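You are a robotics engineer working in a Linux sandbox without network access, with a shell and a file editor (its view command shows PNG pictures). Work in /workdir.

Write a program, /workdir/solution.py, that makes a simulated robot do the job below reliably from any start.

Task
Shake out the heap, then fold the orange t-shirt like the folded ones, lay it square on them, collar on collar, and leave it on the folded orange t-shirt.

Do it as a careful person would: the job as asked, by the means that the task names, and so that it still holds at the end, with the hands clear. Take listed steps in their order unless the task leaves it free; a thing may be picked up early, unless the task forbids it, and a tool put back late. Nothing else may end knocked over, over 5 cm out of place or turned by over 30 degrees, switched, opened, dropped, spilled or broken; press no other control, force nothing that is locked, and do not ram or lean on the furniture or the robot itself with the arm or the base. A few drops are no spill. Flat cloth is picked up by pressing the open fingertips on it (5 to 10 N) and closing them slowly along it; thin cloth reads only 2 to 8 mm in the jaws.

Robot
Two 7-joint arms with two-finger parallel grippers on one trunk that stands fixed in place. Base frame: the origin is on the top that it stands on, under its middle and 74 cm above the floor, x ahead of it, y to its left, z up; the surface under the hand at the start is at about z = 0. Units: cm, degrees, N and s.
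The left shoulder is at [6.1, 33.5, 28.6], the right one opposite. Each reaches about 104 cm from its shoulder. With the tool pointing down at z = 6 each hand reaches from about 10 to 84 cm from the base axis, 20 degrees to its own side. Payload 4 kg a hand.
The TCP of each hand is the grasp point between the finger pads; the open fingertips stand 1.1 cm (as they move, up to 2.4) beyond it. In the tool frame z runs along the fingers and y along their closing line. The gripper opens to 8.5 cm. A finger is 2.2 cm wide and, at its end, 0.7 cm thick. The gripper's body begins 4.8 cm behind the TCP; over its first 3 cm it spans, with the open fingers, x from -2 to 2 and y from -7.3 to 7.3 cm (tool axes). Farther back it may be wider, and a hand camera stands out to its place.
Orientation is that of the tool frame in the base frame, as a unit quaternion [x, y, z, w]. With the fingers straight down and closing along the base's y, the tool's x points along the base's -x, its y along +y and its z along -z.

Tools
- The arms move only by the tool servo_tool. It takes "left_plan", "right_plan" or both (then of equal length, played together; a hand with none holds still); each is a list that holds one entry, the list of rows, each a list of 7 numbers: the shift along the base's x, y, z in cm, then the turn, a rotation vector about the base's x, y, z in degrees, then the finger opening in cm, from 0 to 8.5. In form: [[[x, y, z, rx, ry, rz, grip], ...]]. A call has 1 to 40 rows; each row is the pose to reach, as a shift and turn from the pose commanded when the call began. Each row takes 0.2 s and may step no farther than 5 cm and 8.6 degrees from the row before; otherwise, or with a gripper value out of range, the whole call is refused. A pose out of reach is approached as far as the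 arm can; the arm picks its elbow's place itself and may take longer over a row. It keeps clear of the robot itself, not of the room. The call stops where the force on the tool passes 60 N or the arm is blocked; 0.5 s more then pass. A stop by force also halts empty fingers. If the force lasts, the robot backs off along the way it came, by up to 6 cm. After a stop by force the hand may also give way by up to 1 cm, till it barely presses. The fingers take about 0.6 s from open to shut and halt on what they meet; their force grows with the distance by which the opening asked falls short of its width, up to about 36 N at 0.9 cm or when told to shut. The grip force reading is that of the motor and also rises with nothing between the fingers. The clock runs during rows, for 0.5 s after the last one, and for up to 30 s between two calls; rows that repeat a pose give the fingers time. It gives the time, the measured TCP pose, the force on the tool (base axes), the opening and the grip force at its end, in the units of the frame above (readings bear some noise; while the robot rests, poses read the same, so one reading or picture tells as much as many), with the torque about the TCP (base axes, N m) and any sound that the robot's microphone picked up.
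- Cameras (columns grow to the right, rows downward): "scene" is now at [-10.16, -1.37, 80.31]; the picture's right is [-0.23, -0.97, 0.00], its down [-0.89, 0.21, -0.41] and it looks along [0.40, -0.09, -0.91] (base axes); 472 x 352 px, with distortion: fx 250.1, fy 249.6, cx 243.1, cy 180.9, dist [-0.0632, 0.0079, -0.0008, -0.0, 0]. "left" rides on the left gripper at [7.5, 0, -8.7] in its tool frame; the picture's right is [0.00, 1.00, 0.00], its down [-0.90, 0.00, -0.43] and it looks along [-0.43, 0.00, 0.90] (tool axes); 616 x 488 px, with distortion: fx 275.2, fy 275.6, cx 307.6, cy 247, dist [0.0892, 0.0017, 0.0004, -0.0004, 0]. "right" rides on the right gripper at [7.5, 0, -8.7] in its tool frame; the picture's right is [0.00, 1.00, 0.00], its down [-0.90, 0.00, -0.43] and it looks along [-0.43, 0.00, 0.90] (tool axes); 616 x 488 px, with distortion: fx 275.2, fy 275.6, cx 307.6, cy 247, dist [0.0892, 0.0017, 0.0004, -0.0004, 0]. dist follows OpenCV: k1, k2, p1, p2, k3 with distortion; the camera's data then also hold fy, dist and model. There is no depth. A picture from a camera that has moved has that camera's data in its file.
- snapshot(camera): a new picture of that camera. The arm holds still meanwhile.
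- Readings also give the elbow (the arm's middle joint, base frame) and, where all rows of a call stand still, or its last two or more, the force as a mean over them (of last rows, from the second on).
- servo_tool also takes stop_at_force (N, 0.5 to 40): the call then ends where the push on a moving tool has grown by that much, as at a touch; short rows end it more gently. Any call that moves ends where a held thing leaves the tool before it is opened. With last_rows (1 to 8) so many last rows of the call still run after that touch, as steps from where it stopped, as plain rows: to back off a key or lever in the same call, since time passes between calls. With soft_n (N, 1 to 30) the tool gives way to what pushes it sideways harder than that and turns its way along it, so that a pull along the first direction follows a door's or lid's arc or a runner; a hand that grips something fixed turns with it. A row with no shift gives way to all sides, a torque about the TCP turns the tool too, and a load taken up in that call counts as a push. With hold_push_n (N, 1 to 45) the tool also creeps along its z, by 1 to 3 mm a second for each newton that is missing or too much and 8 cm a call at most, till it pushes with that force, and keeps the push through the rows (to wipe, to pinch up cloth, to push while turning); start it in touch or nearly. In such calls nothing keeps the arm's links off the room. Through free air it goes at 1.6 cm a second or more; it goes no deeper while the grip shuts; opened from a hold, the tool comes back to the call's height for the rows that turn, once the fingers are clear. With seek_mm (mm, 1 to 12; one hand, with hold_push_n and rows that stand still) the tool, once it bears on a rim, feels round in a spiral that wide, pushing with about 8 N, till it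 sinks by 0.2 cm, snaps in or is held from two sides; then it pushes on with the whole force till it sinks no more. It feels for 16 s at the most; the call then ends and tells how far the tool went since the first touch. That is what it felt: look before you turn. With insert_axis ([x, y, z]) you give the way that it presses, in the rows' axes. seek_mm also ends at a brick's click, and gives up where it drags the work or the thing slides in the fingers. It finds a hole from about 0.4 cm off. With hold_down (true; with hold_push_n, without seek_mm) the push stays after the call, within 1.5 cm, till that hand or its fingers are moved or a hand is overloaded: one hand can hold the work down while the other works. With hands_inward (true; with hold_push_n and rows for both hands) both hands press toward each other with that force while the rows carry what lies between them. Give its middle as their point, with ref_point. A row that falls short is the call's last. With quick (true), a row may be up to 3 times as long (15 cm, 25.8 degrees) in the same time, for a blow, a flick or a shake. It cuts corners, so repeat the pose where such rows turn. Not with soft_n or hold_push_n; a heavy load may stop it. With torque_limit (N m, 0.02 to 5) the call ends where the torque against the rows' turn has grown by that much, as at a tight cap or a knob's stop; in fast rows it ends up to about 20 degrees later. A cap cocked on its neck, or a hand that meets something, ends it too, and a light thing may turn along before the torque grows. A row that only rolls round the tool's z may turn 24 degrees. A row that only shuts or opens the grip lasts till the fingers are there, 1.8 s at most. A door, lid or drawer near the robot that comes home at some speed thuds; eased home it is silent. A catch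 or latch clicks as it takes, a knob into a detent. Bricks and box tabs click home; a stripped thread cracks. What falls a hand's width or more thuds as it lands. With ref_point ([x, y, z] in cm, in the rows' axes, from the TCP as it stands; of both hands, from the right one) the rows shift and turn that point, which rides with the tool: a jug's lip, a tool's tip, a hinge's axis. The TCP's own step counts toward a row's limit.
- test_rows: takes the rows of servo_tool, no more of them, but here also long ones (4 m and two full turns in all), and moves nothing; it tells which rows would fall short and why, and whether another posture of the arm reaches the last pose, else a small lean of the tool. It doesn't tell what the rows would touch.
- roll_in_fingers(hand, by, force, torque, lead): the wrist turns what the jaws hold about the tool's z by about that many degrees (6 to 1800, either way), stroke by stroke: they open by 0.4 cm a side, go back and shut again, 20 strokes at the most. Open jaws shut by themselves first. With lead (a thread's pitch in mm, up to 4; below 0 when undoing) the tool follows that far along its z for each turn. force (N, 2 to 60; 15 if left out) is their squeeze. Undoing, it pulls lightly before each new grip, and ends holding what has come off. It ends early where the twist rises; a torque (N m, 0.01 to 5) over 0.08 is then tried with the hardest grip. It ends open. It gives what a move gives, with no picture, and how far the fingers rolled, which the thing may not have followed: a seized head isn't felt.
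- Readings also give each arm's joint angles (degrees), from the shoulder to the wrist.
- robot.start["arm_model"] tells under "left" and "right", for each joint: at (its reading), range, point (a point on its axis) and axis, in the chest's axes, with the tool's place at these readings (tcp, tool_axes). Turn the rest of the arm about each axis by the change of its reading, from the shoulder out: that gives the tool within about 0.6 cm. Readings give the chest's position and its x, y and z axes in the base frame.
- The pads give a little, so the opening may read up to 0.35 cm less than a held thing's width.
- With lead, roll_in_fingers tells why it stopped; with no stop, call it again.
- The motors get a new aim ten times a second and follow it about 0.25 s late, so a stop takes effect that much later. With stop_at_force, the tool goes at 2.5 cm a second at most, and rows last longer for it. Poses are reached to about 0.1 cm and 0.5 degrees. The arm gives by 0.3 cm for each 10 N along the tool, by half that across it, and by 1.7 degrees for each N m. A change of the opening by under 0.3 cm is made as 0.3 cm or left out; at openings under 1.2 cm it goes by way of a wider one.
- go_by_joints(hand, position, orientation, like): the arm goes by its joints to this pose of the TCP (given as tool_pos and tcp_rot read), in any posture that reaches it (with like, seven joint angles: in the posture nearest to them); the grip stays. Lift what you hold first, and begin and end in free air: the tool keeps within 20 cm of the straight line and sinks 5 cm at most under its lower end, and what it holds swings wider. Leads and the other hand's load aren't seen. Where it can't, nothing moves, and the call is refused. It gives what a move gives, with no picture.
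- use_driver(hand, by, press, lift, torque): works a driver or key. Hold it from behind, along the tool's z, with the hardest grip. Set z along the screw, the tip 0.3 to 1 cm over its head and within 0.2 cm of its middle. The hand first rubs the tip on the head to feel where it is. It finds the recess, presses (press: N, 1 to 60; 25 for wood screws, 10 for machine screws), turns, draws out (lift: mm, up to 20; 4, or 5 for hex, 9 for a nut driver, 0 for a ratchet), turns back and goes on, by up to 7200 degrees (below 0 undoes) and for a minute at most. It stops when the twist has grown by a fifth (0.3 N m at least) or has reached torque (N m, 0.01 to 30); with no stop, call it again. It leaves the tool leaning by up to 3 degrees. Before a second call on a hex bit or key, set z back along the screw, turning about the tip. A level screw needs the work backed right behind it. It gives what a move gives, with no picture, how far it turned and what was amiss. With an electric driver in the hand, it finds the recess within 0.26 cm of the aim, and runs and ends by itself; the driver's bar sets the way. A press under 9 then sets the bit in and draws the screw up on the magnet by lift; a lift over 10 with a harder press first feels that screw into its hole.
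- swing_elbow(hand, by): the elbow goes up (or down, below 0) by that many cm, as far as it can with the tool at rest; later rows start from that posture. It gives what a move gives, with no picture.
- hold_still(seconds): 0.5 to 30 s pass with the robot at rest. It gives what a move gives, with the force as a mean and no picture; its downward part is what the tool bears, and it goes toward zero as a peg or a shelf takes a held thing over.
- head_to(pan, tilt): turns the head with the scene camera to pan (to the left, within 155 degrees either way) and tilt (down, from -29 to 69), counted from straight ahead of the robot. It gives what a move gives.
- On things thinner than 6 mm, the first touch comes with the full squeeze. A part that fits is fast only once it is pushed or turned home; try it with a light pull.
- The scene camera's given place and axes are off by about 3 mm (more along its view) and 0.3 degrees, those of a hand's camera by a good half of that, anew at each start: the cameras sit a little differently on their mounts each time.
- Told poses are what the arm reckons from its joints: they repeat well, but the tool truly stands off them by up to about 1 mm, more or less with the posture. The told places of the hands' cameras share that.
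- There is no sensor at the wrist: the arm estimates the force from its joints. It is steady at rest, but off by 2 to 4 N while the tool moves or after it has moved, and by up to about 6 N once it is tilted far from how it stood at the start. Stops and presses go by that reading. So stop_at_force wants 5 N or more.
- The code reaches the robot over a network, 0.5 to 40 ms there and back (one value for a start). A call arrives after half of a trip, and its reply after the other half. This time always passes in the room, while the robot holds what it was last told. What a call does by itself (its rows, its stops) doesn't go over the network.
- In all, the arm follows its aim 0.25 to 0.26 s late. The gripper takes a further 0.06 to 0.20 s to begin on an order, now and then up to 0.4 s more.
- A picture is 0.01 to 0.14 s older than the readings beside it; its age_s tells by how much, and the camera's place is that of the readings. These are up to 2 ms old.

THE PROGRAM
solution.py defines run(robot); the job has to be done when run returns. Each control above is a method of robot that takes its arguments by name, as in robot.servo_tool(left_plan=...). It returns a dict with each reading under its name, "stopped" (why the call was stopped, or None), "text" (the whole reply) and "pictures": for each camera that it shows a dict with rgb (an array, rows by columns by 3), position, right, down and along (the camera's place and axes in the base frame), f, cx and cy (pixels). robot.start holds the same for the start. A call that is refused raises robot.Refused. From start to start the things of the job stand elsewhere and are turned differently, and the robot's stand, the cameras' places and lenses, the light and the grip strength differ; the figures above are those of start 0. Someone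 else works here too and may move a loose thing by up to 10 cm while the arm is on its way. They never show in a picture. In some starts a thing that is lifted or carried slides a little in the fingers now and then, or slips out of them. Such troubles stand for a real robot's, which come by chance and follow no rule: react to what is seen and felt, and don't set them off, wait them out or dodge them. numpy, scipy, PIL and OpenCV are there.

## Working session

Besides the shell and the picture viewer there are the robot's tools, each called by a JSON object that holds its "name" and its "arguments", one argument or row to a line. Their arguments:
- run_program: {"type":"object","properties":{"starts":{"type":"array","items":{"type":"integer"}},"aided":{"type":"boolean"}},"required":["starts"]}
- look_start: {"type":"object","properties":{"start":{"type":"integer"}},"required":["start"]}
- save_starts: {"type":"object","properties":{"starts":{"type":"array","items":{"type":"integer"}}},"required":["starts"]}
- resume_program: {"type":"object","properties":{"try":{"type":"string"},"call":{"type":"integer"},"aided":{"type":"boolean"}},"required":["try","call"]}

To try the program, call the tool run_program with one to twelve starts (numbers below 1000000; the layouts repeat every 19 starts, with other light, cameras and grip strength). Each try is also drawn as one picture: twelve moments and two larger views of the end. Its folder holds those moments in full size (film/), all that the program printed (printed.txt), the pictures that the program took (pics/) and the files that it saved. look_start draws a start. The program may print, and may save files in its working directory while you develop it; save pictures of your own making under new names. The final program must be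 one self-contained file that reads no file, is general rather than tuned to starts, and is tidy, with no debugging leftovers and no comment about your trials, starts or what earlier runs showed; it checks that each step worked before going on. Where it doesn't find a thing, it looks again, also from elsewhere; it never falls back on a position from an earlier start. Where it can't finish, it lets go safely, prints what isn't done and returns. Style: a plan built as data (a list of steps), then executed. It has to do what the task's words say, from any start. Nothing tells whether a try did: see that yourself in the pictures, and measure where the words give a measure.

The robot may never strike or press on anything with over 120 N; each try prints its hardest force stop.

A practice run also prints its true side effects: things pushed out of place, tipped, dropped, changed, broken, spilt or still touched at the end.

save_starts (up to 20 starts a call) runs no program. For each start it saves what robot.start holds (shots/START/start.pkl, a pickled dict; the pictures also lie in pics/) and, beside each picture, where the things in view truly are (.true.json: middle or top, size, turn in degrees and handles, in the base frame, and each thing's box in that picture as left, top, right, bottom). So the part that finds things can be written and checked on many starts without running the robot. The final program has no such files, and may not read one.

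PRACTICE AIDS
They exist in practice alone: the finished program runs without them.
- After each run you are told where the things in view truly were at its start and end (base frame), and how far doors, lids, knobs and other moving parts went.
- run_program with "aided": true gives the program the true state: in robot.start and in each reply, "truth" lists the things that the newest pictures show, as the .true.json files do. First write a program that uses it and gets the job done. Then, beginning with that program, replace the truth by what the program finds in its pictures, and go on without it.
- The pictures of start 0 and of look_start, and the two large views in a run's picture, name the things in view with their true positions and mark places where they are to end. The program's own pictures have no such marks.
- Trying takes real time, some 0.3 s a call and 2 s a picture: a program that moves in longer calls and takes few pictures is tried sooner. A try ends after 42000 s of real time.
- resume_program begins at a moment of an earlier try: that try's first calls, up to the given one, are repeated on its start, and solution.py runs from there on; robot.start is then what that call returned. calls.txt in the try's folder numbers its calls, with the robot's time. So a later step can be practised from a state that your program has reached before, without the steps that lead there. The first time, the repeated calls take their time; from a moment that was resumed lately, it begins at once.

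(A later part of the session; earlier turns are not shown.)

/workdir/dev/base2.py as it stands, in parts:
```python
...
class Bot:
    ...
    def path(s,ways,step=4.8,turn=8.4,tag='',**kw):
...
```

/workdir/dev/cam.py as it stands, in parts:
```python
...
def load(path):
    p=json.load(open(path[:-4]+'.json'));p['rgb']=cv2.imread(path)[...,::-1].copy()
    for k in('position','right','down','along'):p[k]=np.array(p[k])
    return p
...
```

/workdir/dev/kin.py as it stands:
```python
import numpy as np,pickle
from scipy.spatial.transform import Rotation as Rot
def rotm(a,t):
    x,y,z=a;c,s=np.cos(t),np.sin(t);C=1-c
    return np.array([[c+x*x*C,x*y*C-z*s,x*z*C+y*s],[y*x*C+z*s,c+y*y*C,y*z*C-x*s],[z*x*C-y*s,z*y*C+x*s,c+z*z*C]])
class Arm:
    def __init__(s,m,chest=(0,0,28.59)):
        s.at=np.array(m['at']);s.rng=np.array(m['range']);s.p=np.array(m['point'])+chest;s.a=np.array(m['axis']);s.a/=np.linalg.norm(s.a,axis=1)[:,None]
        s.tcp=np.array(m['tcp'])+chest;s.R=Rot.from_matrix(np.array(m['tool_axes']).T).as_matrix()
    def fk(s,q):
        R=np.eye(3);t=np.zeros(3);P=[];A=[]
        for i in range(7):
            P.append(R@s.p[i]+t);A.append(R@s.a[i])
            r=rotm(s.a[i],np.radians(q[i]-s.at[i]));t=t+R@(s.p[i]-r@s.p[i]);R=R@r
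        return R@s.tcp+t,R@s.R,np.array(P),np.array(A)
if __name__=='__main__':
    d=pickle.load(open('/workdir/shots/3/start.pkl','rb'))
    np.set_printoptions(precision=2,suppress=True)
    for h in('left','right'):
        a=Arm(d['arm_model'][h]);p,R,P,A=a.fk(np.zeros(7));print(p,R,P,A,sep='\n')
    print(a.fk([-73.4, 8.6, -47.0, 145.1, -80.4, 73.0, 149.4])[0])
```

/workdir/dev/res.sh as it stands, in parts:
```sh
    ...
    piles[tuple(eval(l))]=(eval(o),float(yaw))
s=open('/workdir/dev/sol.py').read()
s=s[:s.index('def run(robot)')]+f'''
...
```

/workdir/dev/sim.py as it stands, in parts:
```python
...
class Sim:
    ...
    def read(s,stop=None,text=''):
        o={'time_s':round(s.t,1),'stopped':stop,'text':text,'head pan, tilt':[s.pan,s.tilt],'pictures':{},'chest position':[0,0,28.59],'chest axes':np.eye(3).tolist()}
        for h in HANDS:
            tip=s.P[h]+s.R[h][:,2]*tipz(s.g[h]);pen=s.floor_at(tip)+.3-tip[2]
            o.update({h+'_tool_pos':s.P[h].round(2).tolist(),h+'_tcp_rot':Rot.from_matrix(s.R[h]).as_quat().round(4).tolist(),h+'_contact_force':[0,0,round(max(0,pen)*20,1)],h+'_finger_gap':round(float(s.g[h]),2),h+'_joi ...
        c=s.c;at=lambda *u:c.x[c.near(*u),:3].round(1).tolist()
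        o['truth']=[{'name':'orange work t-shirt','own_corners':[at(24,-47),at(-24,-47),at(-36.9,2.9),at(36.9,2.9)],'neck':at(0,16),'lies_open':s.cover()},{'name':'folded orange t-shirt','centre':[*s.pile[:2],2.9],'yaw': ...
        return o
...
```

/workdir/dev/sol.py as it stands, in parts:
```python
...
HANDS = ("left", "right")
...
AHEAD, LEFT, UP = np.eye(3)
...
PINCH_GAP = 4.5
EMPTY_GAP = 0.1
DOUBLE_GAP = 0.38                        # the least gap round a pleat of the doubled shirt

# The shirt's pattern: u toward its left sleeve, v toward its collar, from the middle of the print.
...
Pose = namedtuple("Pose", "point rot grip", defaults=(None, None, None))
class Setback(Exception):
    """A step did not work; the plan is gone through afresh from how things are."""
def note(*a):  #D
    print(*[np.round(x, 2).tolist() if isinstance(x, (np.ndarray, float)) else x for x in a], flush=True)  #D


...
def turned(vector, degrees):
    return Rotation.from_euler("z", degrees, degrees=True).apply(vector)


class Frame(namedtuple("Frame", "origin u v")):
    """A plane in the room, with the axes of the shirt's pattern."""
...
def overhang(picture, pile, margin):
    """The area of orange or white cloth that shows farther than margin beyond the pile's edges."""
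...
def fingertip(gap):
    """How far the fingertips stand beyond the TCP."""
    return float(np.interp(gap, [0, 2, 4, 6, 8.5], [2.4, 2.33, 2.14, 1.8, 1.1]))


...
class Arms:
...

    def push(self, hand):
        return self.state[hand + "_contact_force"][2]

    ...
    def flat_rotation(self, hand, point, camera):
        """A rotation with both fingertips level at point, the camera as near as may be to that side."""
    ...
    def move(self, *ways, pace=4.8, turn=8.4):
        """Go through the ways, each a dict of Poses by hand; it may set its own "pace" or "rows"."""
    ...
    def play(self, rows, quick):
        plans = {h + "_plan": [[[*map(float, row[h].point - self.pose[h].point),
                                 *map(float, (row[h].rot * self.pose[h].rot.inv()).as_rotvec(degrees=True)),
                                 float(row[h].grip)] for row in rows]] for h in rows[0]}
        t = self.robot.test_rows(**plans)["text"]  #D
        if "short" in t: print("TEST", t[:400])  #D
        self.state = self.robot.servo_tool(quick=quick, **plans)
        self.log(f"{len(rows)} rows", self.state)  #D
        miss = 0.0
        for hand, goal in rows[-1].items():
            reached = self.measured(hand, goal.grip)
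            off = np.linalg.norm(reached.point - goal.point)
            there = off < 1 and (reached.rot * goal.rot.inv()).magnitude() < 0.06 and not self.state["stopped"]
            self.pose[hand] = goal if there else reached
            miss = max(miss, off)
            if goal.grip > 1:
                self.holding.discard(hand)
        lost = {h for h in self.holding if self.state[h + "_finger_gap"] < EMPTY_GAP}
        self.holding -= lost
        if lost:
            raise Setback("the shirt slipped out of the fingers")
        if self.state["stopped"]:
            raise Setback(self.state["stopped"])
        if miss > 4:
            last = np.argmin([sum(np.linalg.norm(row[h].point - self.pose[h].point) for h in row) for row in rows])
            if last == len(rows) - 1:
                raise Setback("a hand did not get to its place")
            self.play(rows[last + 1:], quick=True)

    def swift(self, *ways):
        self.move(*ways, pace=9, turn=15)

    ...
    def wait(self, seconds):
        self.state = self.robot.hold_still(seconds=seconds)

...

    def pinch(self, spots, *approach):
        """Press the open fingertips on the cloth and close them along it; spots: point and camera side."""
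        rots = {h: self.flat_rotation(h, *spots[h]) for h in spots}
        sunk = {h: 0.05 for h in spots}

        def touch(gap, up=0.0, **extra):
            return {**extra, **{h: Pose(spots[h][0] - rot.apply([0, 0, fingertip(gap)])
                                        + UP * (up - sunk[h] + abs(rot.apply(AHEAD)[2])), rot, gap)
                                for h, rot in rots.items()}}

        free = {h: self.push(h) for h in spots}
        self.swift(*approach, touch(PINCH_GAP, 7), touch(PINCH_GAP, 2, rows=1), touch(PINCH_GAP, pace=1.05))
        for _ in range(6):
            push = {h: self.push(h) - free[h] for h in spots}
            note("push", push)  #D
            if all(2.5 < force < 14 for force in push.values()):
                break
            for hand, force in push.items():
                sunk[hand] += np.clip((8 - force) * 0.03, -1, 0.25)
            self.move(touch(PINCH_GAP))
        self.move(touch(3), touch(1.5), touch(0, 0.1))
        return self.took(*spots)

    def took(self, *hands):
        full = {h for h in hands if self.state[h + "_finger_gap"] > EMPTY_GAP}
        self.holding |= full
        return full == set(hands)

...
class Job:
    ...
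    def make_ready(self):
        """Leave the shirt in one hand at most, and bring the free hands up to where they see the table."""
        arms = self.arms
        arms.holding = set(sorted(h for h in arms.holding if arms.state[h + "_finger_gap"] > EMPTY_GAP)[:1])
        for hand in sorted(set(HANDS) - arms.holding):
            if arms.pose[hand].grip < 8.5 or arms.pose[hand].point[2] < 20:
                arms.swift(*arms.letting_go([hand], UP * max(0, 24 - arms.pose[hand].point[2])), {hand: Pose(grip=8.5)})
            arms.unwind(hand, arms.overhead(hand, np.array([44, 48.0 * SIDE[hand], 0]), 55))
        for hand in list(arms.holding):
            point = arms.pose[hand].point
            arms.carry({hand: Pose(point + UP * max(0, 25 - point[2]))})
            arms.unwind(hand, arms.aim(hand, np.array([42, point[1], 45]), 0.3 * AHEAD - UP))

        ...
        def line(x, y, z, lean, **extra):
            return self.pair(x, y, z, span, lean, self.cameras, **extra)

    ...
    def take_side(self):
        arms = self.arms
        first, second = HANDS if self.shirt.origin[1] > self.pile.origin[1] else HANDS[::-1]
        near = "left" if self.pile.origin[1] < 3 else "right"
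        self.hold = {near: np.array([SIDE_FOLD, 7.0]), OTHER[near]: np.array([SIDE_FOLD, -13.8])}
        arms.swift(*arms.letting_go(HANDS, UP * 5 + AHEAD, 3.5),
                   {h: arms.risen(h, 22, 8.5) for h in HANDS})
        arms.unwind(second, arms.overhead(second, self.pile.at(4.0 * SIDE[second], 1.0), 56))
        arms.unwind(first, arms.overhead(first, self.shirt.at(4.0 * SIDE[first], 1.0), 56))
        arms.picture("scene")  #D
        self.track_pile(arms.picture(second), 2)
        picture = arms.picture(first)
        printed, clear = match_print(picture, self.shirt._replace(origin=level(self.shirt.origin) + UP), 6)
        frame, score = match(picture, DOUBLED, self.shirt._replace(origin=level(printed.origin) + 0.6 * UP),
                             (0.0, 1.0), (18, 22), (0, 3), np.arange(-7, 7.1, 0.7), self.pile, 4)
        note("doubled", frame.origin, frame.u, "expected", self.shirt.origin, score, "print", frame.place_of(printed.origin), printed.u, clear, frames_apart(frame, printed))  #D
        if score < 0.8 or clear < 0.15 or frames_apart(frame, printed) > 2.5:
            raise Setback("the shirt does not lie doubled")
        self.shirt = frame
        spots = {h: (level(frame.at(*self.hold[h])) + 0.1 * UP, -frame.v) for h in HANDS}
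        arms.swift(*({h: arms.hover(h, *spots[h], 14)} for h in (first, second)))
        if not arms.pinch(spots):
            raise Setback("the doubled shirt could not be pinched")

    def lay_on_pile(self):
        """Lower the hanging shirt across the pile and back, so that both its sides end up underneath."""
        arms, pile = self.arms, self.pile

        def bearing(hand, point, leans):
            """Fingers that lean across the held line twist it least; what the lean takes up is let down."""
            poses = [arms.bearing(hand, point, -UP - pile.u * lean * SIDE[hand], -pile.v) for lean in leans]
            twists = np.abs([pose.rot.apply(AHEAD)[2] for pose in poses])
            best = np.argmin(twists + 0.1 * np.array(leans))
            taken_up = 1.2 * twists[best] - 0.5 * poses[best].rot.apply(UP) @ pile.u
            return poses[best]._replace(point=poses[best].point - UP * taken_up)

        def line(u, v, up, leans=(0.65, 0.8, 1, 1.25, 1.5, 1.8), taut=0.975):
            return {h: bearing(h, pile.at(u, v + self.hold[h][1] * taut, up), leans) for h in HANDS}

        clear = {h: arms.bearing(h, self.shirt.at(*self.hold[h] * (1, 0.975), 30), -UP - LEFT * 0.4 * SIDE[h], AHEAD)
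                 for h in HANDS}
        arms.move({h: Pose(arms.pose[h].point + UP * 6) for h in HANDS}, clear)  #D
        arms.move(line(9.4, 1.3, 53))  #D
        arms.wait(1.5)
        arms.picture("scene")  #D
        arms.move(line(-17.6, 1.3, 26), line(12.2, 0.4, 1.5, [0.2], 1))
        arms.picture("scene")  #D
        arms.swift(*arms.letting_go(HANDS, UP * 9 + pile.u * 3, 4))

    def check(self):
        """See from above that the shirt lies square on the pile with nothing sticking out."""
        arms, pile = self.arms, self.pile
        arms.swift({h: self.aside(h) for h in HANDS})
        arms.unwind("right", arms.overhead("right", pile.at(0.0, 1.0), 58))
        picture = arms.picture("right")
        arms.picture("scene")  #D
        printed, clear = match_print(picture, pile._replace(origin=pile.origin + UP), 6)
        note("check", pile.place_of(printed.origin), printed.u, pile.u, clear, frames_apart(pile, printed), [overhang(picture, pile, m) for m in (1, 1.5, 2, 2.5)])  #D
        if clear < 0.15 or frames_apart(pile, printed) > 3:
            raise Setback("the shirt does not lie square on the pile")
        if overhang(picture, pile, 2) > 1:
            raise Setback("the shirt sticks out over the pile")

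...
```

```bash
cd /workdir; ls runs | tail -4; cut -c1-120 runs/020_start25/printed.txt | sed -e 's/ q\[.*//'
```

```text
017_start49
018_start49
019_start25
020_start25
[3s sim 105.9] 2 rows  
   l [32.5, 15.0, 4.6] F[0.4, 1.3, -2.2] gap 4.51
   r [53.2, 15.5, 4.8] F[-2.1, 1.1, 1.1] gap 4.51
[29s sim 107.1] 3 rows  
   l [32.5, 15.0, 2.6] F[-2.0, 3.1, 9.5] gap 4.56
   r [53.2, 15.5, 2.6] F[-1.6, 1.0, 5.2] gap 4.56
[58s sim 107.8] 1 rows  
   l [32.5, 15.0, 2.6] F[-1.9, 3.2, 8.4] gap 4.51
   r [53.2, 15.5, 2.6] F[-1.3, 0.8, 5.7] gap 4.56
[85s sim 108.6] 1 rows  
   l [32.5, 15.1, 2.6] F[-2.4, 3.4, 6.5] gap 4.51
   r [53.2, 15.6, 2.6] F[-1.6, 0.4, 6.9] gap 4.56
[334s sim 116.2] 8 rows  
   l [32.5, 15.0, 2.8] F[-0.2, 1.9, 3.5] gap 0.45
   r [53.3, 15.6, 2.9] F[-1.5, 0.7, 7.0] gap 0.72
RESULT 4.5 8 8 0 False push [8.7 5.8] after [5.7 5.9] gaps [0.45, 0.72]
[401s sim 118.8] 4 rows  
   l [32.4, 15.1, 4.8] F[-2.2, 2.1, -2.3] gap 4.51
   r [53.1, 15.5, 4.5] F[-0.1, 0.5, 0.1] gap 4.51
[408s sim 119.6] 1 rows  
   l [32.6, 9.6, 4.6] F[-2.6, 2.1, -2.0] gap 4.51
   r [53.2, 10.1, 4.7] F[-2.2, 1.9, 2.2] gap 4.51
[424s sim 120.7] 3 rows  
   l [32.6, 9.6, 2.6] F[-2.3, 2.5, 9.0] gap 4.61
   r [53.5, 10.1, 2.6] F[-0.9, 0.8, 7.1] gap 4.56
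[441s sim 121.5] 1 rows  
   l [32.6, 9.6, 2.6] F[-1.5, 2.7, 7.1] gap 4.56
   r [53.5, 10.1, 2.6] F[-0.5, 0.6, 7.5] gap 4.56
[458s sim 122.2] 1 rows  
   l [32.6, 9.6, 2.6] F[-1.6, 2.7, 7.0] gap 4.56
   r [53.5, 10.1, 2.6] F[-0.7, 0.3, 8.6] gap 4.56
[502s sim 123.9] 3 rows  
   l [32.7, 9.5, 2.9] F[-2.0, 1.0, 0.1] gap 0.32
   r [53.5, 10.1, 2.9] F[-1.8, 0.3, 6.4] gap 0.67
RESULT 4.5 8 3 0.1 False push [9.  6.4] after [2.1 4.2] gaps [0.32, 0.67]
[543s sim 125.4] 4 rows  
   l [32.6, 9.7, 4.8] F[-1.9, 2.7, -3.0] gap 4.48
   r [53.4, 10.0, 4.5] F[-0.3, 0.4, 0.9] gap 4.51
[549s sim 126.9] 1 rows  
   l [32.6, 4.2, 4.6] F[-0.1, 2.0, -1.7] gap 4.48
   r [53.5, 4.7, 4.6] F[-0.1, 0.6, 1.1] gap 4.51
[566s sim 128.1] 3 rows  
   l [32.7, 4.2, 2.6] F[-4.6, 1.1, 10.3] gap 4.51
   r [53.6, 4.7, 2.6] F[-2.9, 0.3, 7.6] gap 4.51
[584s sim 128.8] 1 rows  
   l [32.7, 4.2, 2.6] F[-4.2, 2.4, 11.1] gap 4.56
   r [53.6, 4.7, 2.6] F[-2.8, -0.8, 9.6] gap 4.56
[604s sim 129.6] 1 rows  
   l [32.7, 4.2, 2.6] F[-4.1, 1.8, 11.6] gap 4.56
   r [53.6, 4.8, 2.5] F[-3.9, -1.3, 12.8] gap 4.61
[624s sim 130.3] 1 rows  
   l [32.7, 4.2, 2.5] F[-4.5, 1.8, 13.4] gap 4.56
   r [53.6, 4.8, 2.5] F[-4.3, -1.0, 14.4] gap 4.61
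[946s sim 137.7] 8 rows  
   l [32.8, 4.1, 2.9] F[-0.9, 2.8, 8.8] gap 0.8
   r [53.7, 4.9, 2.8] F[-1.1, 1.1, 12.2] gap 0.64
RESULT 4.5 15 8 0 False push [15.1 13.3] after [10.5 11.1] gaps [0.8, 0.64]
[1066s sim 141.5] 4 rows  
   l [32.7, 4.2, 4.5] F[-1.8, 2.6, -2.2] gap 4.51
   r [53.6, 4.6, 4.2] F[0.0, 1.5, 1.1] gap 4.48
[1095s sim 142.7] 2 rows  
   l [32.3, 20.4, 4.6] F[-1.6, 0.7, -0.9] gap 4.51
   r [52.7, 20.9, 4.7] F[0.0, 2.0, 1.7] gap 4.48
[1127s sim 143.8] 3 rows  
   l [32.4, 20.3, 2.5] F[-2.5, 2.7, 12.8] gap 4.56
   r [52.8, 20.9, 2.7] F[0.6, 0.5, 6.1] gap 4.51
[1151s sim 144.6] 1 rows  
   l [32.4, 20.3, 2.5] F[-3.1, 2.3, 11.2] gap 4.56
   r [52.8, 20.9, 2.7] F[-0.7, -0.3, 8.5] gap 4.51
[1173s sim 145.3] 1 rows  
   l [32.4, 20.3, 2.5] F[-3.5, 2.3, 13.3] gap 4.61
   r [52.9, 20.9, 2.7] F[-1.3, -1.2, 10.9] gap 4.51
[1196s sim 146.1] 1 rows  
   l [32.4, 20.3, 2.5] F[-3.5, 2.5, 13.1] gap 4.61
   r [52.9, 20.9, 2.7] F[-1.6, -1.6, 13.2] gap 4.56
[1281s sim 148.4] 3 rows  
   l [32.5, 20.3, 2.8] F[-2.0, 3.5, 10.8] gap 0.72
   r [53.0, 20.9, 2.9] F[0.3, 0.3, 19.4] gap 0.61
RESULT 4.5 15 3 0 False push [14.  11.5] after [11.7 17.7] gaps [0.72, 0.61]
[1393s sim 151.5] 4 rows  
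   l [32.3, 20.3, 4.5] F[-2.6, 0.7, -1.4] gap 4.48
   r [52.6, 20.6, 3.2] F[-0.8, 0.2, -0.5] gap 4.32
[1452s sim 153.5] 3 rows  
   l [32.8, -2.0, 4.3] F[-2.0, 1.4, -0.6] gap 6.48
   r [53.6, -1.7, 4.4] F[0.9, 1.3, 1.2] gap 6.53
[1495s sim 154.7] 3 rows  
   l [32.9, -2.0, 2.3] F[-3.1, 3.9, 10.5] gap 6.64
   r [53.8, -1.7, 2.4] F[0.0, 0.9, 9.9] gap 6.72
[1536s sim 155.9] 1 rows  
   l [32.9, -2.0, 2.3] F[-3.5, 3.8, 8.3] gap 6.59
   r [53.8, -1.7, 2.3] F[-0.7, 1.4, 9.7] gap 6.59
[1900s sim 164.5] 12 rows  
   l [33.0, -2.2, 3.0] F[-1.1, 2.6, 8.9] gap 0.8
   r [53.7, -1.8, 2.9] F[-1.5, 0.9, 7.0] gap 0.48
RESULT 6.5 8 12 0 False push [8.9 8.5] after [9.5 5.8] gaps [0.8, 0.48]
[2053s sim 168.2] 4 rows  
   l [32.8, -2.1, 4.3] F[-1.0, 2.4, -2.0] gap 6.48
   r [53.6, -1.7, 4.4] F[-1.9, 0.5, 0.0] gap 6.48
[2100s sim 170.0] 2 rows  
   l [32.4, 12.3, 4.7] F[-2.2, 1.4, -1.2] gap 4.48
   r [53.4, 12.7, 4.8] F[-1.1, 1.0, 0.4] gap 4.48
[2130s sim 171.1] 3 rows  
   l [32.6, 11.9, 2.7] F[-3.6, 0.0, 11.5] gap 4.64
   r [53.4, 12.7, 2.4] F[-2.4, 1.6, 4.2] gap 4.51
[2396s sim 178.8] hold  
   l [32.7, 12.1, 3.0] F[-2.7, 0.3, 8.1] gap 0.67
   r [53.5, 12.7, 2.6] F[-1.9, 0.1, 9.1] gap 0.13
RESULT 4.5 8 8 0 True push [12.7  3.8] after [9.3 8.7] gaps [0.67, 0.13]
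[2463s sim 181.4] 4 rows  
   l [32.3, 12.6, 4.3] F[-1.8, 1.2, -3.1] gap 4.35
   r [53.0, 12.8, 4.1] F[-0.2, 1.2, 0.3] gap 4.48
[2482s sim 184.6] 8 rows  
   l [41.8, 42.3, 41.6] F[-3.0, 0.6, -1.1] gap 8.51
   r [41.8, -41.8, 41.4] F[-2.0, 1.6, -0.2] gap 8.48
[2483s sim ] snap scene  T [[28.6, -18.6, 0.6], [35.6, 20.5, 0.2], [47.1, 14.9, 0.1], [35.9, -27.3, 6.9]] [25.5, 3.4, 0.
```

View /workdir/runs/020_start25/film.png

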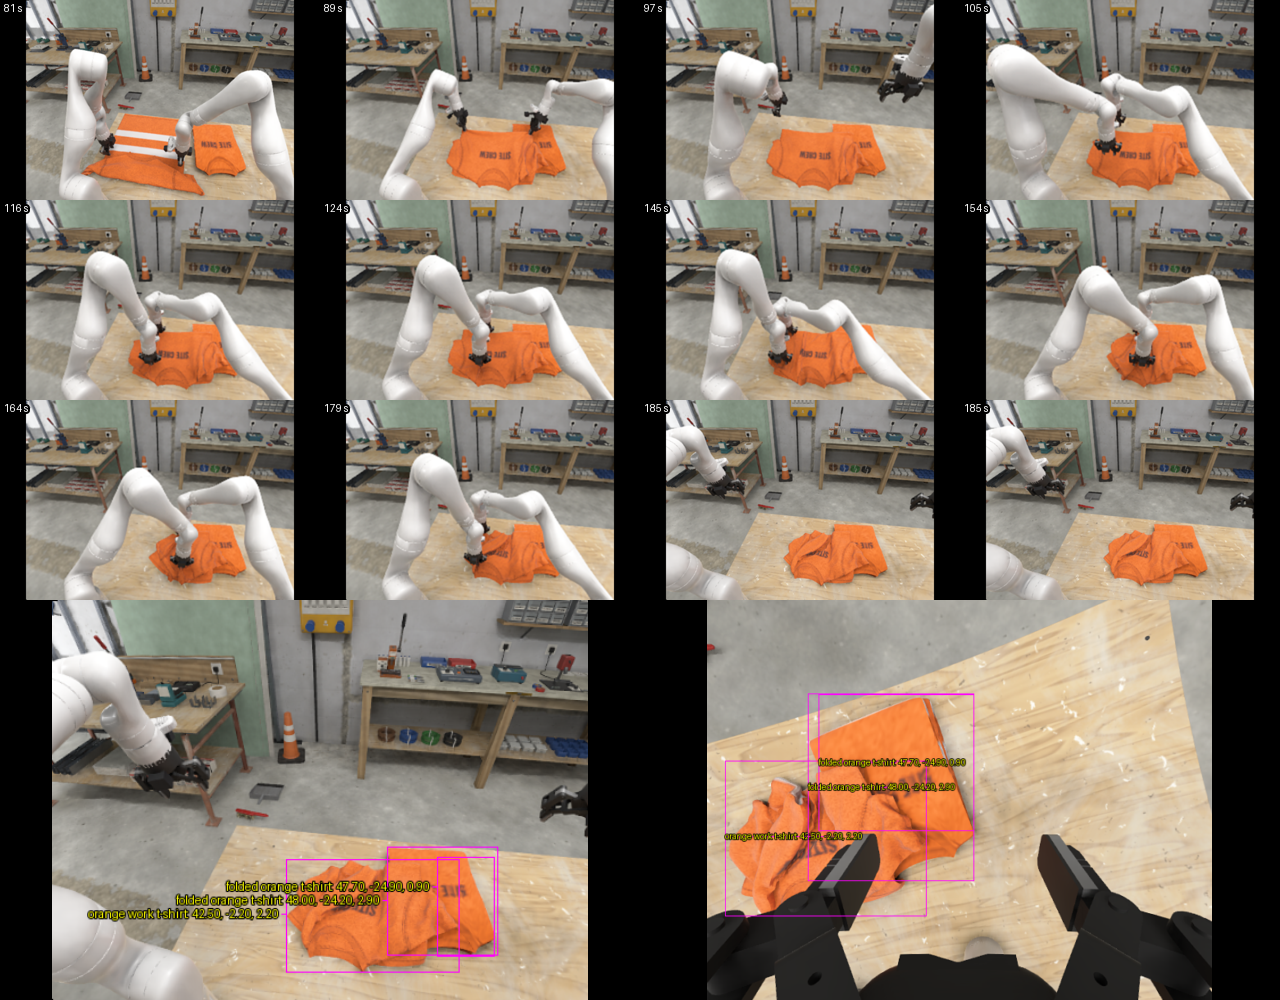

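```bash
cd /workdir
python3 - <<'E'
s=open('/workdir/dev/sol.py').read()
def rep(a,b):
    global s
    assert s.count(a)==1,a
    s=s.replace(a,b)
rep('''DOUBLE_GAP = 0.38                        # the least gap round a pleat of the doubled shirt
''','''DOUBLED_GAP = 0.5                        # the least gap round a fresh pleat of the doubled shirt
SETTLING = 0.08                          # by how much that gap may shrink as the shirt is lifted
''')
i=s.index('    def pinch(self, spots');j=s.index('    def took(self')
s=s[:i]+'''    def pinch(self, spots, *approach, forces=(8,), least=EMPTY_GAP):
        """Press the open fingertips on the cloth and close them along it; spots: point and camera side.

        A hand whose gap ends under least spreads its pleat out again and tries the next force.
        """
        rots = {h: self.flat_rotation(h, *spots[h]) for h in spots}
        sunk = {h: 0.04 * (forces[0] - 6) for h in spots}

        def touch(gap, up=0.0, **extra):
            return {**extra, **{h: Pose(spots[h][0] - rot.apply([0, 0, fingertip(gap)])
                                        + UP * (up - sunk[h] + abs(rot.apply(AHEAD)[2])), rot, gap)
                                for h, rot in rots.items()}}

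        free = {h: self.push(h) for h in spots}
        ways = [*approach, touch(PINCH_GAP, 7), touch(PINCH_GAP, 2, rows=1), touch(PINCH_GAP, pace=1.05)]
        for force in forces:
            self.swift(*ways)
            for _ in range(6):
                lacking = {h: force + free[h] - self.push(h) for h in rots}
                note("push", {h: round(force - lacking[h], 1) for h in rots}, sunk)  #D
                amiss = [h for h in rots if not -8 < lacking[h] < 3]
                if not amiss:
                    break
                for hand in amiss:
                    sunk[hand] += np.clip(lacking[hand] * 0.05, -1, 0.4)
                self.move(touch(PINCH_GAP))
            self.move(touch(3), touch(1.5), touch(0))
            rots = {h: rot for h, rot in rots.items() if self.gap(h) <= least}
            if not rots:
                break
            ways = [touch(1.5), touch(3), touch(PINCH_GAP)]
        return self.took(*spots)

'''+s[j:]
rep('''    def push(self, hand):
''','''    def gap(self, hand):
        return self.state[hand + "_finger_gap"]

    def push(self, hand):
''')
rep('''if self.state[h + "_finger_gap"] < EMPTY_GAP}''','''if self.gap(h) < EMPTY_GAP}''')
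rep('''if self.state[h + "_finger_gap"] > EMPTY_GAP}''','''if self.gap(h) > EMPTY_GAP}''')
rep('''if arms.state[h + "_finger_gap"] > EMPTY_GAP)[:1])''','''if arms.gap(h) > EMPTY_GAP)[:1])''')
rep('''        if not arms.pinch(spots):
''','''        if not arms.pinch(spots, forces=(14, 18, 20), least=DOUBLED_GAP):
''')
rep('''        arms.move({h: Pose(arms.pose[h].point + UP * 6) for h in HANDS}, clear)  #D
        arms.move(line(9.4, 1.3, 53))  #D
        arms.wait(1.5)
''','''        arms.move({h: Pose(arms.pose[h].point + UP * 6) for h in HANDS}, clear, line(9.4, 1, 53))
        if min(map(arms.gap, HANDS)) < DOUBLED_GAP - SETTLING:
            raise Setback("the lower half of the shirt is not in the fingers")
        arms.wait(1.5)
''')
rep('''arms.move(line(-17.6, 1.3, 26), line(12.2, 0.4, 1.5, [0.2], 1))''','''arms.move(line(-17.6, 1, 26), line(12.2, 0.1, 1.5, [0.2], 1))''')
open('/workdir/dev/sol.py','w').write(s)
E
python3 - <<'E'
import sys,glob,re;sys.path.insert(0,'/workdir/dev')
import cam,sol,numpy as np
for run in '011_start14 012_start23 013_start20 013_start35 014_start35 015_start35 016_start19 016_start30 017_start25 017_start49 018_start49 019_start25'.split():
    src={'014':'013','015':'013','018':'017','019':'017'}.get(run[:3],run[:3])+run[3:]
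    t=open(f'/workdir/runs/{src}/printed.txt').read()
    m=re.findall(r'pile (\[.*?\]) (\S+)',t);o,yaw=m[min(1,len(m)-1)]
    u=sol.turned(sol.LEFT,float(yaw));pile=sol.Frame(np.array(eval(o)),u,sol.turned(u,90))
    fs=[f for f in sorted(glob.glob(f'/workdir/runs/{run}/pics/*.png')) if 'scene' not in f and '/000_' not in f]
    p=cam.load(fs[-1]);print(run,[round(float(sol.overhang(p,pile,m)),1) for m in(1,1.25,1.5,1.75,2,2.5)], 'before', [round(float(sol.overhang(cam.load([f for f in sorted(glob.glob(f'/workdir/runs/{src}/pics/*right.png')) if '/000_' not in f][0]),pile,m)),1) for m in(0.5,1,1.5)])
E
```

```text
011_start14 [2.4, 0.8, 0.0, 0.0, 0.0, 0.0] before [0.0, 0.0, 0.0]
012_start23 [0.0, 0.0, 0.0, 0.0, 0.0, 0.0] before [0.0, 0.0, 0.0]
013_start20 [0.9, 0.3, 0.0, 0.0, 0.0, 0.0] before [0.0, 0.0, 0.0]
013_start35 [8.7, 5.8, 4.4, 2.8, 1.6, 0.3] before [0.0, 0.0, 0.0]
014_start35 [4.7, 3.0, 2.0, 1.1, 0.5, 0.0] before [0.0, 0.0, 0.0]
015_start35 [241.4, 224.6, 209.0, 193.1, 178.1, 149.1] before [0.0, 0.0, 0.0]
016_start19 [0.0, 0.0, 0.0, 0.0, 0.0, 0.0] before [0.6, 0.0, 0.0]
016_start30 [24.8, 21.4, 18.5, 15.9, 13.7, 9.8] before [0.0, 0.0, 0.0]
017_start25 [12.3, 10.8, 9.9, 9.1, 7.0, 3.4] before [0.0, 0.0, 0.0]
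017_start49 [44.1, 39.1, 34.6, 30.5, 26.9, 20.8] before [0.0, 0.0, 0.0]
018_start49 [0.0, 0.0, 0.0, 0.0, 0.0, 0.0] before [0.0, 0.0, 0.0]
019_start25 [21.1, 16.4, 11.4, 6.8, 3.0, 0.5] before [0.0, 0.0, 0.0]
```

```bash
cd /workdir; python3 - <<'E'
s=open('/workdir/dev/sol.py').read()
a='''        if overhang(picture, pile, 2) > 1:'''
assert s.count(a)==1
s=s.replace(a,'''        if overhang(picture, pile, 1.5) > 1.5:''')
open('/workdir/dev/sol.py','w').write(s)
E
grep -n "gap\|contact_force" dev/sim.py | cut -c1-220 | head -30; cat dev/two.sh dev/dbg.sh dev/final.sh
```

```text
169:            o.update({h+'_tool_pos':s.P[h].round(2).tolist(),h+'_tcp_rot':Rot.from_matrix(s.R[h]).as_quat().round(4).tolist(),h+'_contact_force':[0,0,round(max(0,pen)*20,1)],h+'_finger_gap':round(float(s.g[h]),2),h+'
#!/bin/bash
# two.sh "8 0" "4 1": run two local tries at once
i=0; for a in "$@"; do i=$((i+1)); timeout 550 python3 /workdir/dev/go.py $a > /tmp/o$i.txt 2>&1 & done; wait
for k in $(seq $i); do echo "--- $k"; grep -v '^   [lr] \|snap\| rows $\| rows  $\|^TEST\|^push' /tmp/o$k.txt | cut -c1-170 | tail -${N:-60}; done
#!/bin/bash
# debug copy with few rounds
sed "s/^MAX_ROUNDS = .*/MAX_ROUNDS = ${1:-1}/" /workdir/dev/sol.py > /workdir/solution.py
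#!/bin/bash
grep -v '#D$' /workdir/dev/sol.py | cat -s > /tmp/f.py
python3 - <<'P'
import re
s=open('/workdir/dev/sol.py').read()
s=''.join(l for l in s.splitlines(True) if not l.rstrip().endswith('#D'))
s=re.sub(r'\n{4,}','\n\n\n',s)
s=re.sub(r'\n{3,}(    )',r'\n\n\1',s)
open('/workdir/solution.py','w').write(s)
P
python3 -m py_compile /workdir/solution.py && wc /workdir/solution.py
```

```bash
cd /workdir; grep -n "s\.g\[" dev/sim.py | cut -c1-260; sed -n 160,172p dev/sim.py | cut -c1-260
```

```text
87:        p,R,g=s.P[h],s.R[h],s.g[h];L=lambda x,y,z:p+R@[x,y,z];t=tipz(g)
99:        c=s.c;g0=s.g[h];H=s.held[h];R=s.R[h];p=s.P[h]
101:        g=g0+np.clip(max(s.gc[h],lo)-g0,-14*dt,14*dt);s.g[h]=g
138:                tip=s.P[h]+s.R[h][:,2]*tipz(s.g[h]);pen=s.floor_at(tip)-tip[2]+abs(s.R[h][2,1])*s.g[h]/2
168:            tip=s.P[h]+s.R[h][:,2]*tipz(s.g[h]);pen=s.floor_at(tip)+.3-tip[2]
169:            o.update({h+'_tool_pos':s.P[h].round(2).tolist(),h+'_tcp_rot':Rot.from_matrix(s.R[h]).as_quat().round(4).tolist(),h+'_contact_force':[0,0,round(max(0,pen)*20,1)],h+'_finger_gap':round(float(s.g[h]),2),h+'_joint angles':s.q[h].round(1).tolist(),
277:            m=np.where(np.linalg.norm(c.U-pts[h],axis=1)<1.6)[0];c.w[m]=0;s.held[h]={'i':m,'q':(c.x[m,:3]-s.P[h])@s.R[h],'g':.5,'press':False};s.g[h]=.25;s.gc[h]=0
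        if d<1 and not any('clash' in n for n in s.notes[-2:]):s.notes.append(f'{s.t:.1f} arms clash {d:.1f}')
        for h in HANDS:
            a,r=pts(A[h][1:]);z=(a[:,2]-r).min()
            if z<0 and not any('table' in n for n in s.notes[-2:]):s.notes.append(f'{s.t:.1f} {h} hits table {z:.1f}')
    # ---- interface
    def read(s,stop=None,text=''):
        o={'time_s':round(s.t,1),'stopped':stop,'text':text,'head pan, tilt':[s.pan,s.tilt],'pictures':{},'chest position':[0,0,28.59],'chest axes':np.eye(3).tolist()}
        for h in HANDS:
            tip=s.P[h]+s.R[h][:,2]*tipz(s.g[h]);pen=s.floor_at(tip)+.3-tip[2]
            o.update({h+'_tool_pos':s.P[h].round(2).tolist(),h+'_tcp_rot':Rot.from_matrix(s.R[h]).as_quat().round(4).tolist(),h+'_contact_force':[0,0,round(max(0,pen)*20,1)],h+'_finger_gap':round(float(s.g[h]),2),h+'_joint angles':s.q[h].round(1).tolist(),h+'_
        c=s.c;at=lambda *u:c.x[c.near(*u),:3].round(1).tolist()
        o['truth']=[{'name':'orange work t-shirt','own_corners':[at(24,-47),at(-24,-47),at(-36.9,2.9),at(36.9,2.9)],'neck':at(0,16),'lies_open':s.cover()},{'name':'folded orange t-shirt','centre':[*s.pile[:2],2.9],'yaw':90+np.degrees(s.pyaw)}]
        return o
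```

```bash
cd /workdir; sed -n 98,125p dev/sim.py | cut -c1-260
```

```text
    def grip(s,h,dt):
        c=s.c;g0=s.g[h];H=s.held[h];R=s.R[h];p=s.P[h]
        lo=0 if H is None else .25
        g=g0+np.clip(max(s.gc[h],lo)-g0,-14*dt,14*dt);s.g[h]=g
        if g>g0+1e-9 and H is not None and g>1.0:c.w[H['i']]=1;s.held[h]=H=None
        if g<g0-1e-9 and H is None and s.t>s.dropped.get(h,-9)+2 and s.gc[h]<2.6 and g0>.5:
            q=(c.x[:,:3]-p)@R;t=tipz(g0);tip=p+R[:,2]*t;low=tip[2]-abs(R[2,1])*g0/2;press=low<s.floor_at(tip)+1.0
            m=(abs(q[:,0])<1.35)&(abs(q[:,1])<g0/2+.4)&(q[:,2]>-3)&(q[:,2]<(t+1.8 if press else t))&(c.w>0)
            if m.any():
                H=s.held[h]={'i':np.where(m)[0],'q':q[m],'g':g0,'press':press and q[m][:,2].min()>t-2.5};c.w[m]=0
                s.notes.append(f"{s.t:.1f} {h} grips {m.sum()} at "+str(sorted({tuple((np.round(u/4)*4).astype(int).tolist()) for u in c.U[m]})))
        if H is not None:
            q=H['q'].copy();k=max(g,.9)/H['g'] if H['g']>.9 else 1
            if H['press']:q[:,2]+=tipz(g)-tipz(H['g'])-np.maximum(0,H['g']/2-abs(q[:,1]))*np.sqrt(max(0,1-k*k))*.9
            q[:,1]*=k;c.tv[H['i'],:3]=(q@R.T+p-c.x[H['i'],:3])/dt
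    def tick(s,dt=.01):
        c=s.c;s.t+=dt
        for h in HANDS:s.grip(h,dt)
        near=any(s.held[h] is not None or np.abs(c.x[:,:3]-s.P[h]).max(1).min()<7 for h in HANDS)
        s.asleep=0 if near or (s.asleep<30 and np.abs(c.v).max()>12) else s.asleep+1
        if s.asleep<30:
            CP=[]
            for h in HANDS:
                k=s.caps(h)
                if s.held[h] is not None or s.P[h][2]<s.floor_at(s.P[h])+3.5:k=k[4:]
                CP+=[(a,b,(r+.35,0,0)) for a,b,r in k+s.lk[h]]
            CP+=[((-1,0,0),(-14,0,80),(3,0,0))]
            c.CP=p4(np.array(CP).reshape(-1,3));c.step(dt);s.active+=dt
```

```bash
cd /workdir; python3 - <<'E'
s=open('/workdir/dev/sim.py').read()
s=s.replace("lo=0 if H is None else .25\n","lo=0 if H is None else H.get('lo',.25)\n")
s=s.replace("""q[m][:,2].min()>t-2.5};c.w[m]=0
""","""q[m][:,2].min()>t-2.5};c.w[m]=0
                if np.ptp(c.U[m][:,1])>4 and press:
                    H['lo']=.65
                    if abs(abs(c.U[m][:,0]).mean()-13.75)<3 and h=='left' and getattr(s,'thin',1):s.thin=getattr(s,'thin',1)-1;H['lo']=.33
""")
open('/workdir/dev/sim.py','w').write(s)
E
N=26 dev/two.sh "8 0" "7 1"
```

```text
--- 1
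middle right [42.82, -3.65, 0.0] 0.92 0.83
== lay it down doubled
== take it along one side
[154s sim 165.5] joints  
[155s sim 171.5] joints  
pile [45.41, -27.91, 3.7] 10.0 0.81 0.0
doubled [39.68, -2.62, 0.6] [-0.02, 1.0, 0.0] expected [37.7, -2.35, 0.3] 0.92 print [-0.02, 0.75] [0.05, 1.0, 0.0] 0.22 2.29
== fold it onto the pile
== check it
[177s sim 195.2] joints  
check [-1.48, 0.35] [-0.1, 0.99, 0.0] [-0.17, 0.98, 0.0] 0.22 2.98 [np.float64(0.0), np.float64(0.0), np.float64(0.0), np.float64(0.0)]
the shirt lies folded on the pile
RESULT along -16.1..17.4 (+-18.2) across -14.9..13.5 (+-13.8) top 6.7 neck -14.5,-1.8,3.8 t 195 active 141
23.7 left grips 50 at [(-8, -24), (-8, -16), (-4, -24), (-4, -20), (-4, -16), (0, -36), (0, -32), (0, -28), (0, -24), (0, -20), (0, -16), (0, -12), (4
35.0 right grips 6 at [(-36, 0), (-36, 4), (-32, 4)]
50.3 left grips 1 at [(24, -44)]
63.5 left grips 9 at [(32, -4), (32, 0), (36, 0), (36, 4)]
78.8 left grips 1 at [(24, -44)]
91.5 left grips 7 at [(32, -4), (32, 0), (36, 0)]
106.7 left grips 1 at [(20, -48)]
120.8 left grips 7 at [(32, -4), (32, 0), (36, 0)]
151.9 left grips 5 at [(20, -16), (24, -16)]
151.9 right grips 5 at [(-24, -16), (-20, -16)]
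176.8 left grips 10 at [(12, -40), (12, 8), (16, -40), (16, 8)]
176.8 right grips 9 at [(12, -20), (16, -20), (16, -12)]
179.7 left grips 9 at [(12, -40), (12, 8), (16, -40), (16, 8)]
--- 2
sag 10.46 59.7
sag 4.85 64.59
pile [44.07, 5.64, 3.7] 11.4 0.94 0.5
fits [(0.92, [[31, -2], [-34, 5]], 1), (0.92, [[31, -2], [-34, 5]], -1), (0.92, [[32, -2], [-34, 5]], 1), (0.92, [[32, -2], [-34, 5]], -1), (0.75, [[37, -2], [-16, -47]],
hold {'left': array([31.  , -1.75]), 'right': array([-34.,   5.])} 0.92
tip [47.57, -24.75, 14.6]
tip [47.62, -23.22, 15.3]
tip [48.09, -21.64, 14.45]
sag 10.41 75.0
pile [44.07, 5.64, 3.7] 11.4 0.94 0.5
fits [(0.88, [[24, -46], [-35, 5]], 1), (0.88, [[23, -46], [-35, 6]], 1), (0.84, [[-26, -46], [36, 4]], 1), (0.83, [[-23, -46], [34, 7]], 1), (0.82, [[24, -44], [-34, 6]]
hold {'left': array([ 24. , -45.5]), 'right': array([-34.75,   5.  ])} 0.88
[517s sim 475.6] joints  
corner [45.0, 64.51, 0.0] expected [47.0, 65.01, 0.0] [0.89, 0.45, 0.0]
sag 10.49 60.35
sag 4.68 65.22
pile [44.07, 5.62, 3.7] 10.7 0.94 0.71
fits [(0.93, [[33, 0], [-34, 5]], 1), (0.93, [[33, 0], [-34, 5]], -1), (0.93, [[32, 0], [-35, 4]], 1), (0.93, [[32, 0], [-35, 4]], -1), (0.74, [[38, -1], [-14, -46]], 1)]
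hold {'left': array([33.  ,  0.25]), 'right': array([-34.,   5.])} 0.93
== shake it out
== lay it open
== take it by its middle
[541s sim 498.6] joints  
[541s sim 502.5] joints  
middle left [37.7, 72.3, 0.0] 0.93 0.9
middle right [41.2, 30.39, 0.0] 0.92 0.85
```

```bash
cd /workdir; grep -E "^could not|^==|^hold|^doubled|^check|^middle" /tmp/o2.txt | cut -c1-190 | head -70
```

```text
== free the hands
== find the pile
== take the shirt by its edge
== take it by both sleeves
hold {'left': array([11.75, 11.  ]), 'right': array([ 13., -19.])} 0.45
hold {'left': array([ 26.25, -44.75]), 'right': array([-34.  ,   5.75])} 0.83
hold {'left': array([32.25,  1.  ]), 'right': array([-31. ,   3.5])} 0.91
hold {'left': array([ 22.5 , -43.25]), 'right': array([-29.5 ,  16.25])} 0.46
hold {'left': array([ 25.5, -38. ]), 'right': array([-35.5,   8. ])} 0.89
hold {'left': array([ 24.75, -41.75]), 'right': array([-34.25,   6.5 ])} 0.93
hold {'left': array([33.,  1.]), 'right': array([-32.5,   5. ])} 0.92
== shake it out
== lay it open
== take it by its middle
middle left [37.97, 72.05, 0.0] 0.94 0.91
middle right [40.71, 29.13, 0.0] 0.93 0.9
== lay it down doubled
== take it along one side
doubled [39.22, -34.43, 0.6] [-0.07, 1.0, 0.0] expected [37.7, -33.28, 0.3] 0.78 print [-0.07, 0.0] [-0.02, 1.0, 0.0] 0.22 1.29
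could not take it along one side: the shirt does not lie doubled
== free the hands
== find the pile
== take the shirt by its edge
== take it by both sleeves
hold {'left': array([-38.5,   0.5]), 'right': array([ 24.25, -19.75])} 0.69
hold {'left': array([37.,  5.]), 'right': array([-24.75, -42.5 ])} 0.82
hold {'left': array([-35.5 ,   2.75]), 'right': array([33.25,  1.25])} 0.82
hold {'left': array([-37.75,   2.  ]), 'right': array([ 22.5, -47. ])} 0.87
hold {'left': array([28.75,  4.25]), 'right': array([ 22.5, -45.5])} 0.81
hold {'left': array([28.5 ,  0.25]), 'right': array([-31.,   5.])} 0.91
hold {'left': array([ 27. , -45.5]), 'right': array([-25.25,  14.  ])} 0.56
hold {'left': array([ 21., -47.]), 'right': array([-38.5,   2. ])} 0.91
hold {'left': array([30.  , -2.75]), 'right': array([-40.,   2.])} 0.93
hold {'left': array([ 25.5, -45.5]), 'right': array([-38.5,   2. ])} 0.82
could not take it by both sleeves: the sleeves were not found
== free the hands
== find the pile
== take the shirt by its edge
== take it by both sleeves
hold {'left': array([ 22.5, -45.5]), 'right': array([-34.25,   8.  ])} 0.86
hold {'left': array([30.75,  1.  ]), 'right': array([-35.5 ,   2.75])} 0.92
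hold {'left': array([ 23.25, -45.5 ]), 'right': array([-34.25,   4.25])} 0.85
hold {'left': array([33.  , -7.25]), 'right': array([-37.75,   5.  ])} 0.82
hold {'left': array([ 24.75, -44.  ]), 'right': array([-35.5,   3.5])} 0.85
hold {'left': array([31.  , -1.75]), 'right': array([-34.,   5.])} 0.92
hold {'left': array([ 24. , -45.5]), 'right': array([-34.75,   5.  ])} 0.88
hold {'left': array([33.  ,  0.25]), 'right': array([-34.,   5.])} 0.93
== shake it out
== lay it open
== take it by its middle
middle left [37.7, 72.3, 0.0] 0.93 0.9
middle right [41.2, 30.39, 0.0] 0.92 0.85
```

```bash
cd /workdir; cp dev/sol.py dev/old/sol_021.py; dev/dbg.sh 1; python3 -m py_compile solution.py
```

```text
(no output)
```

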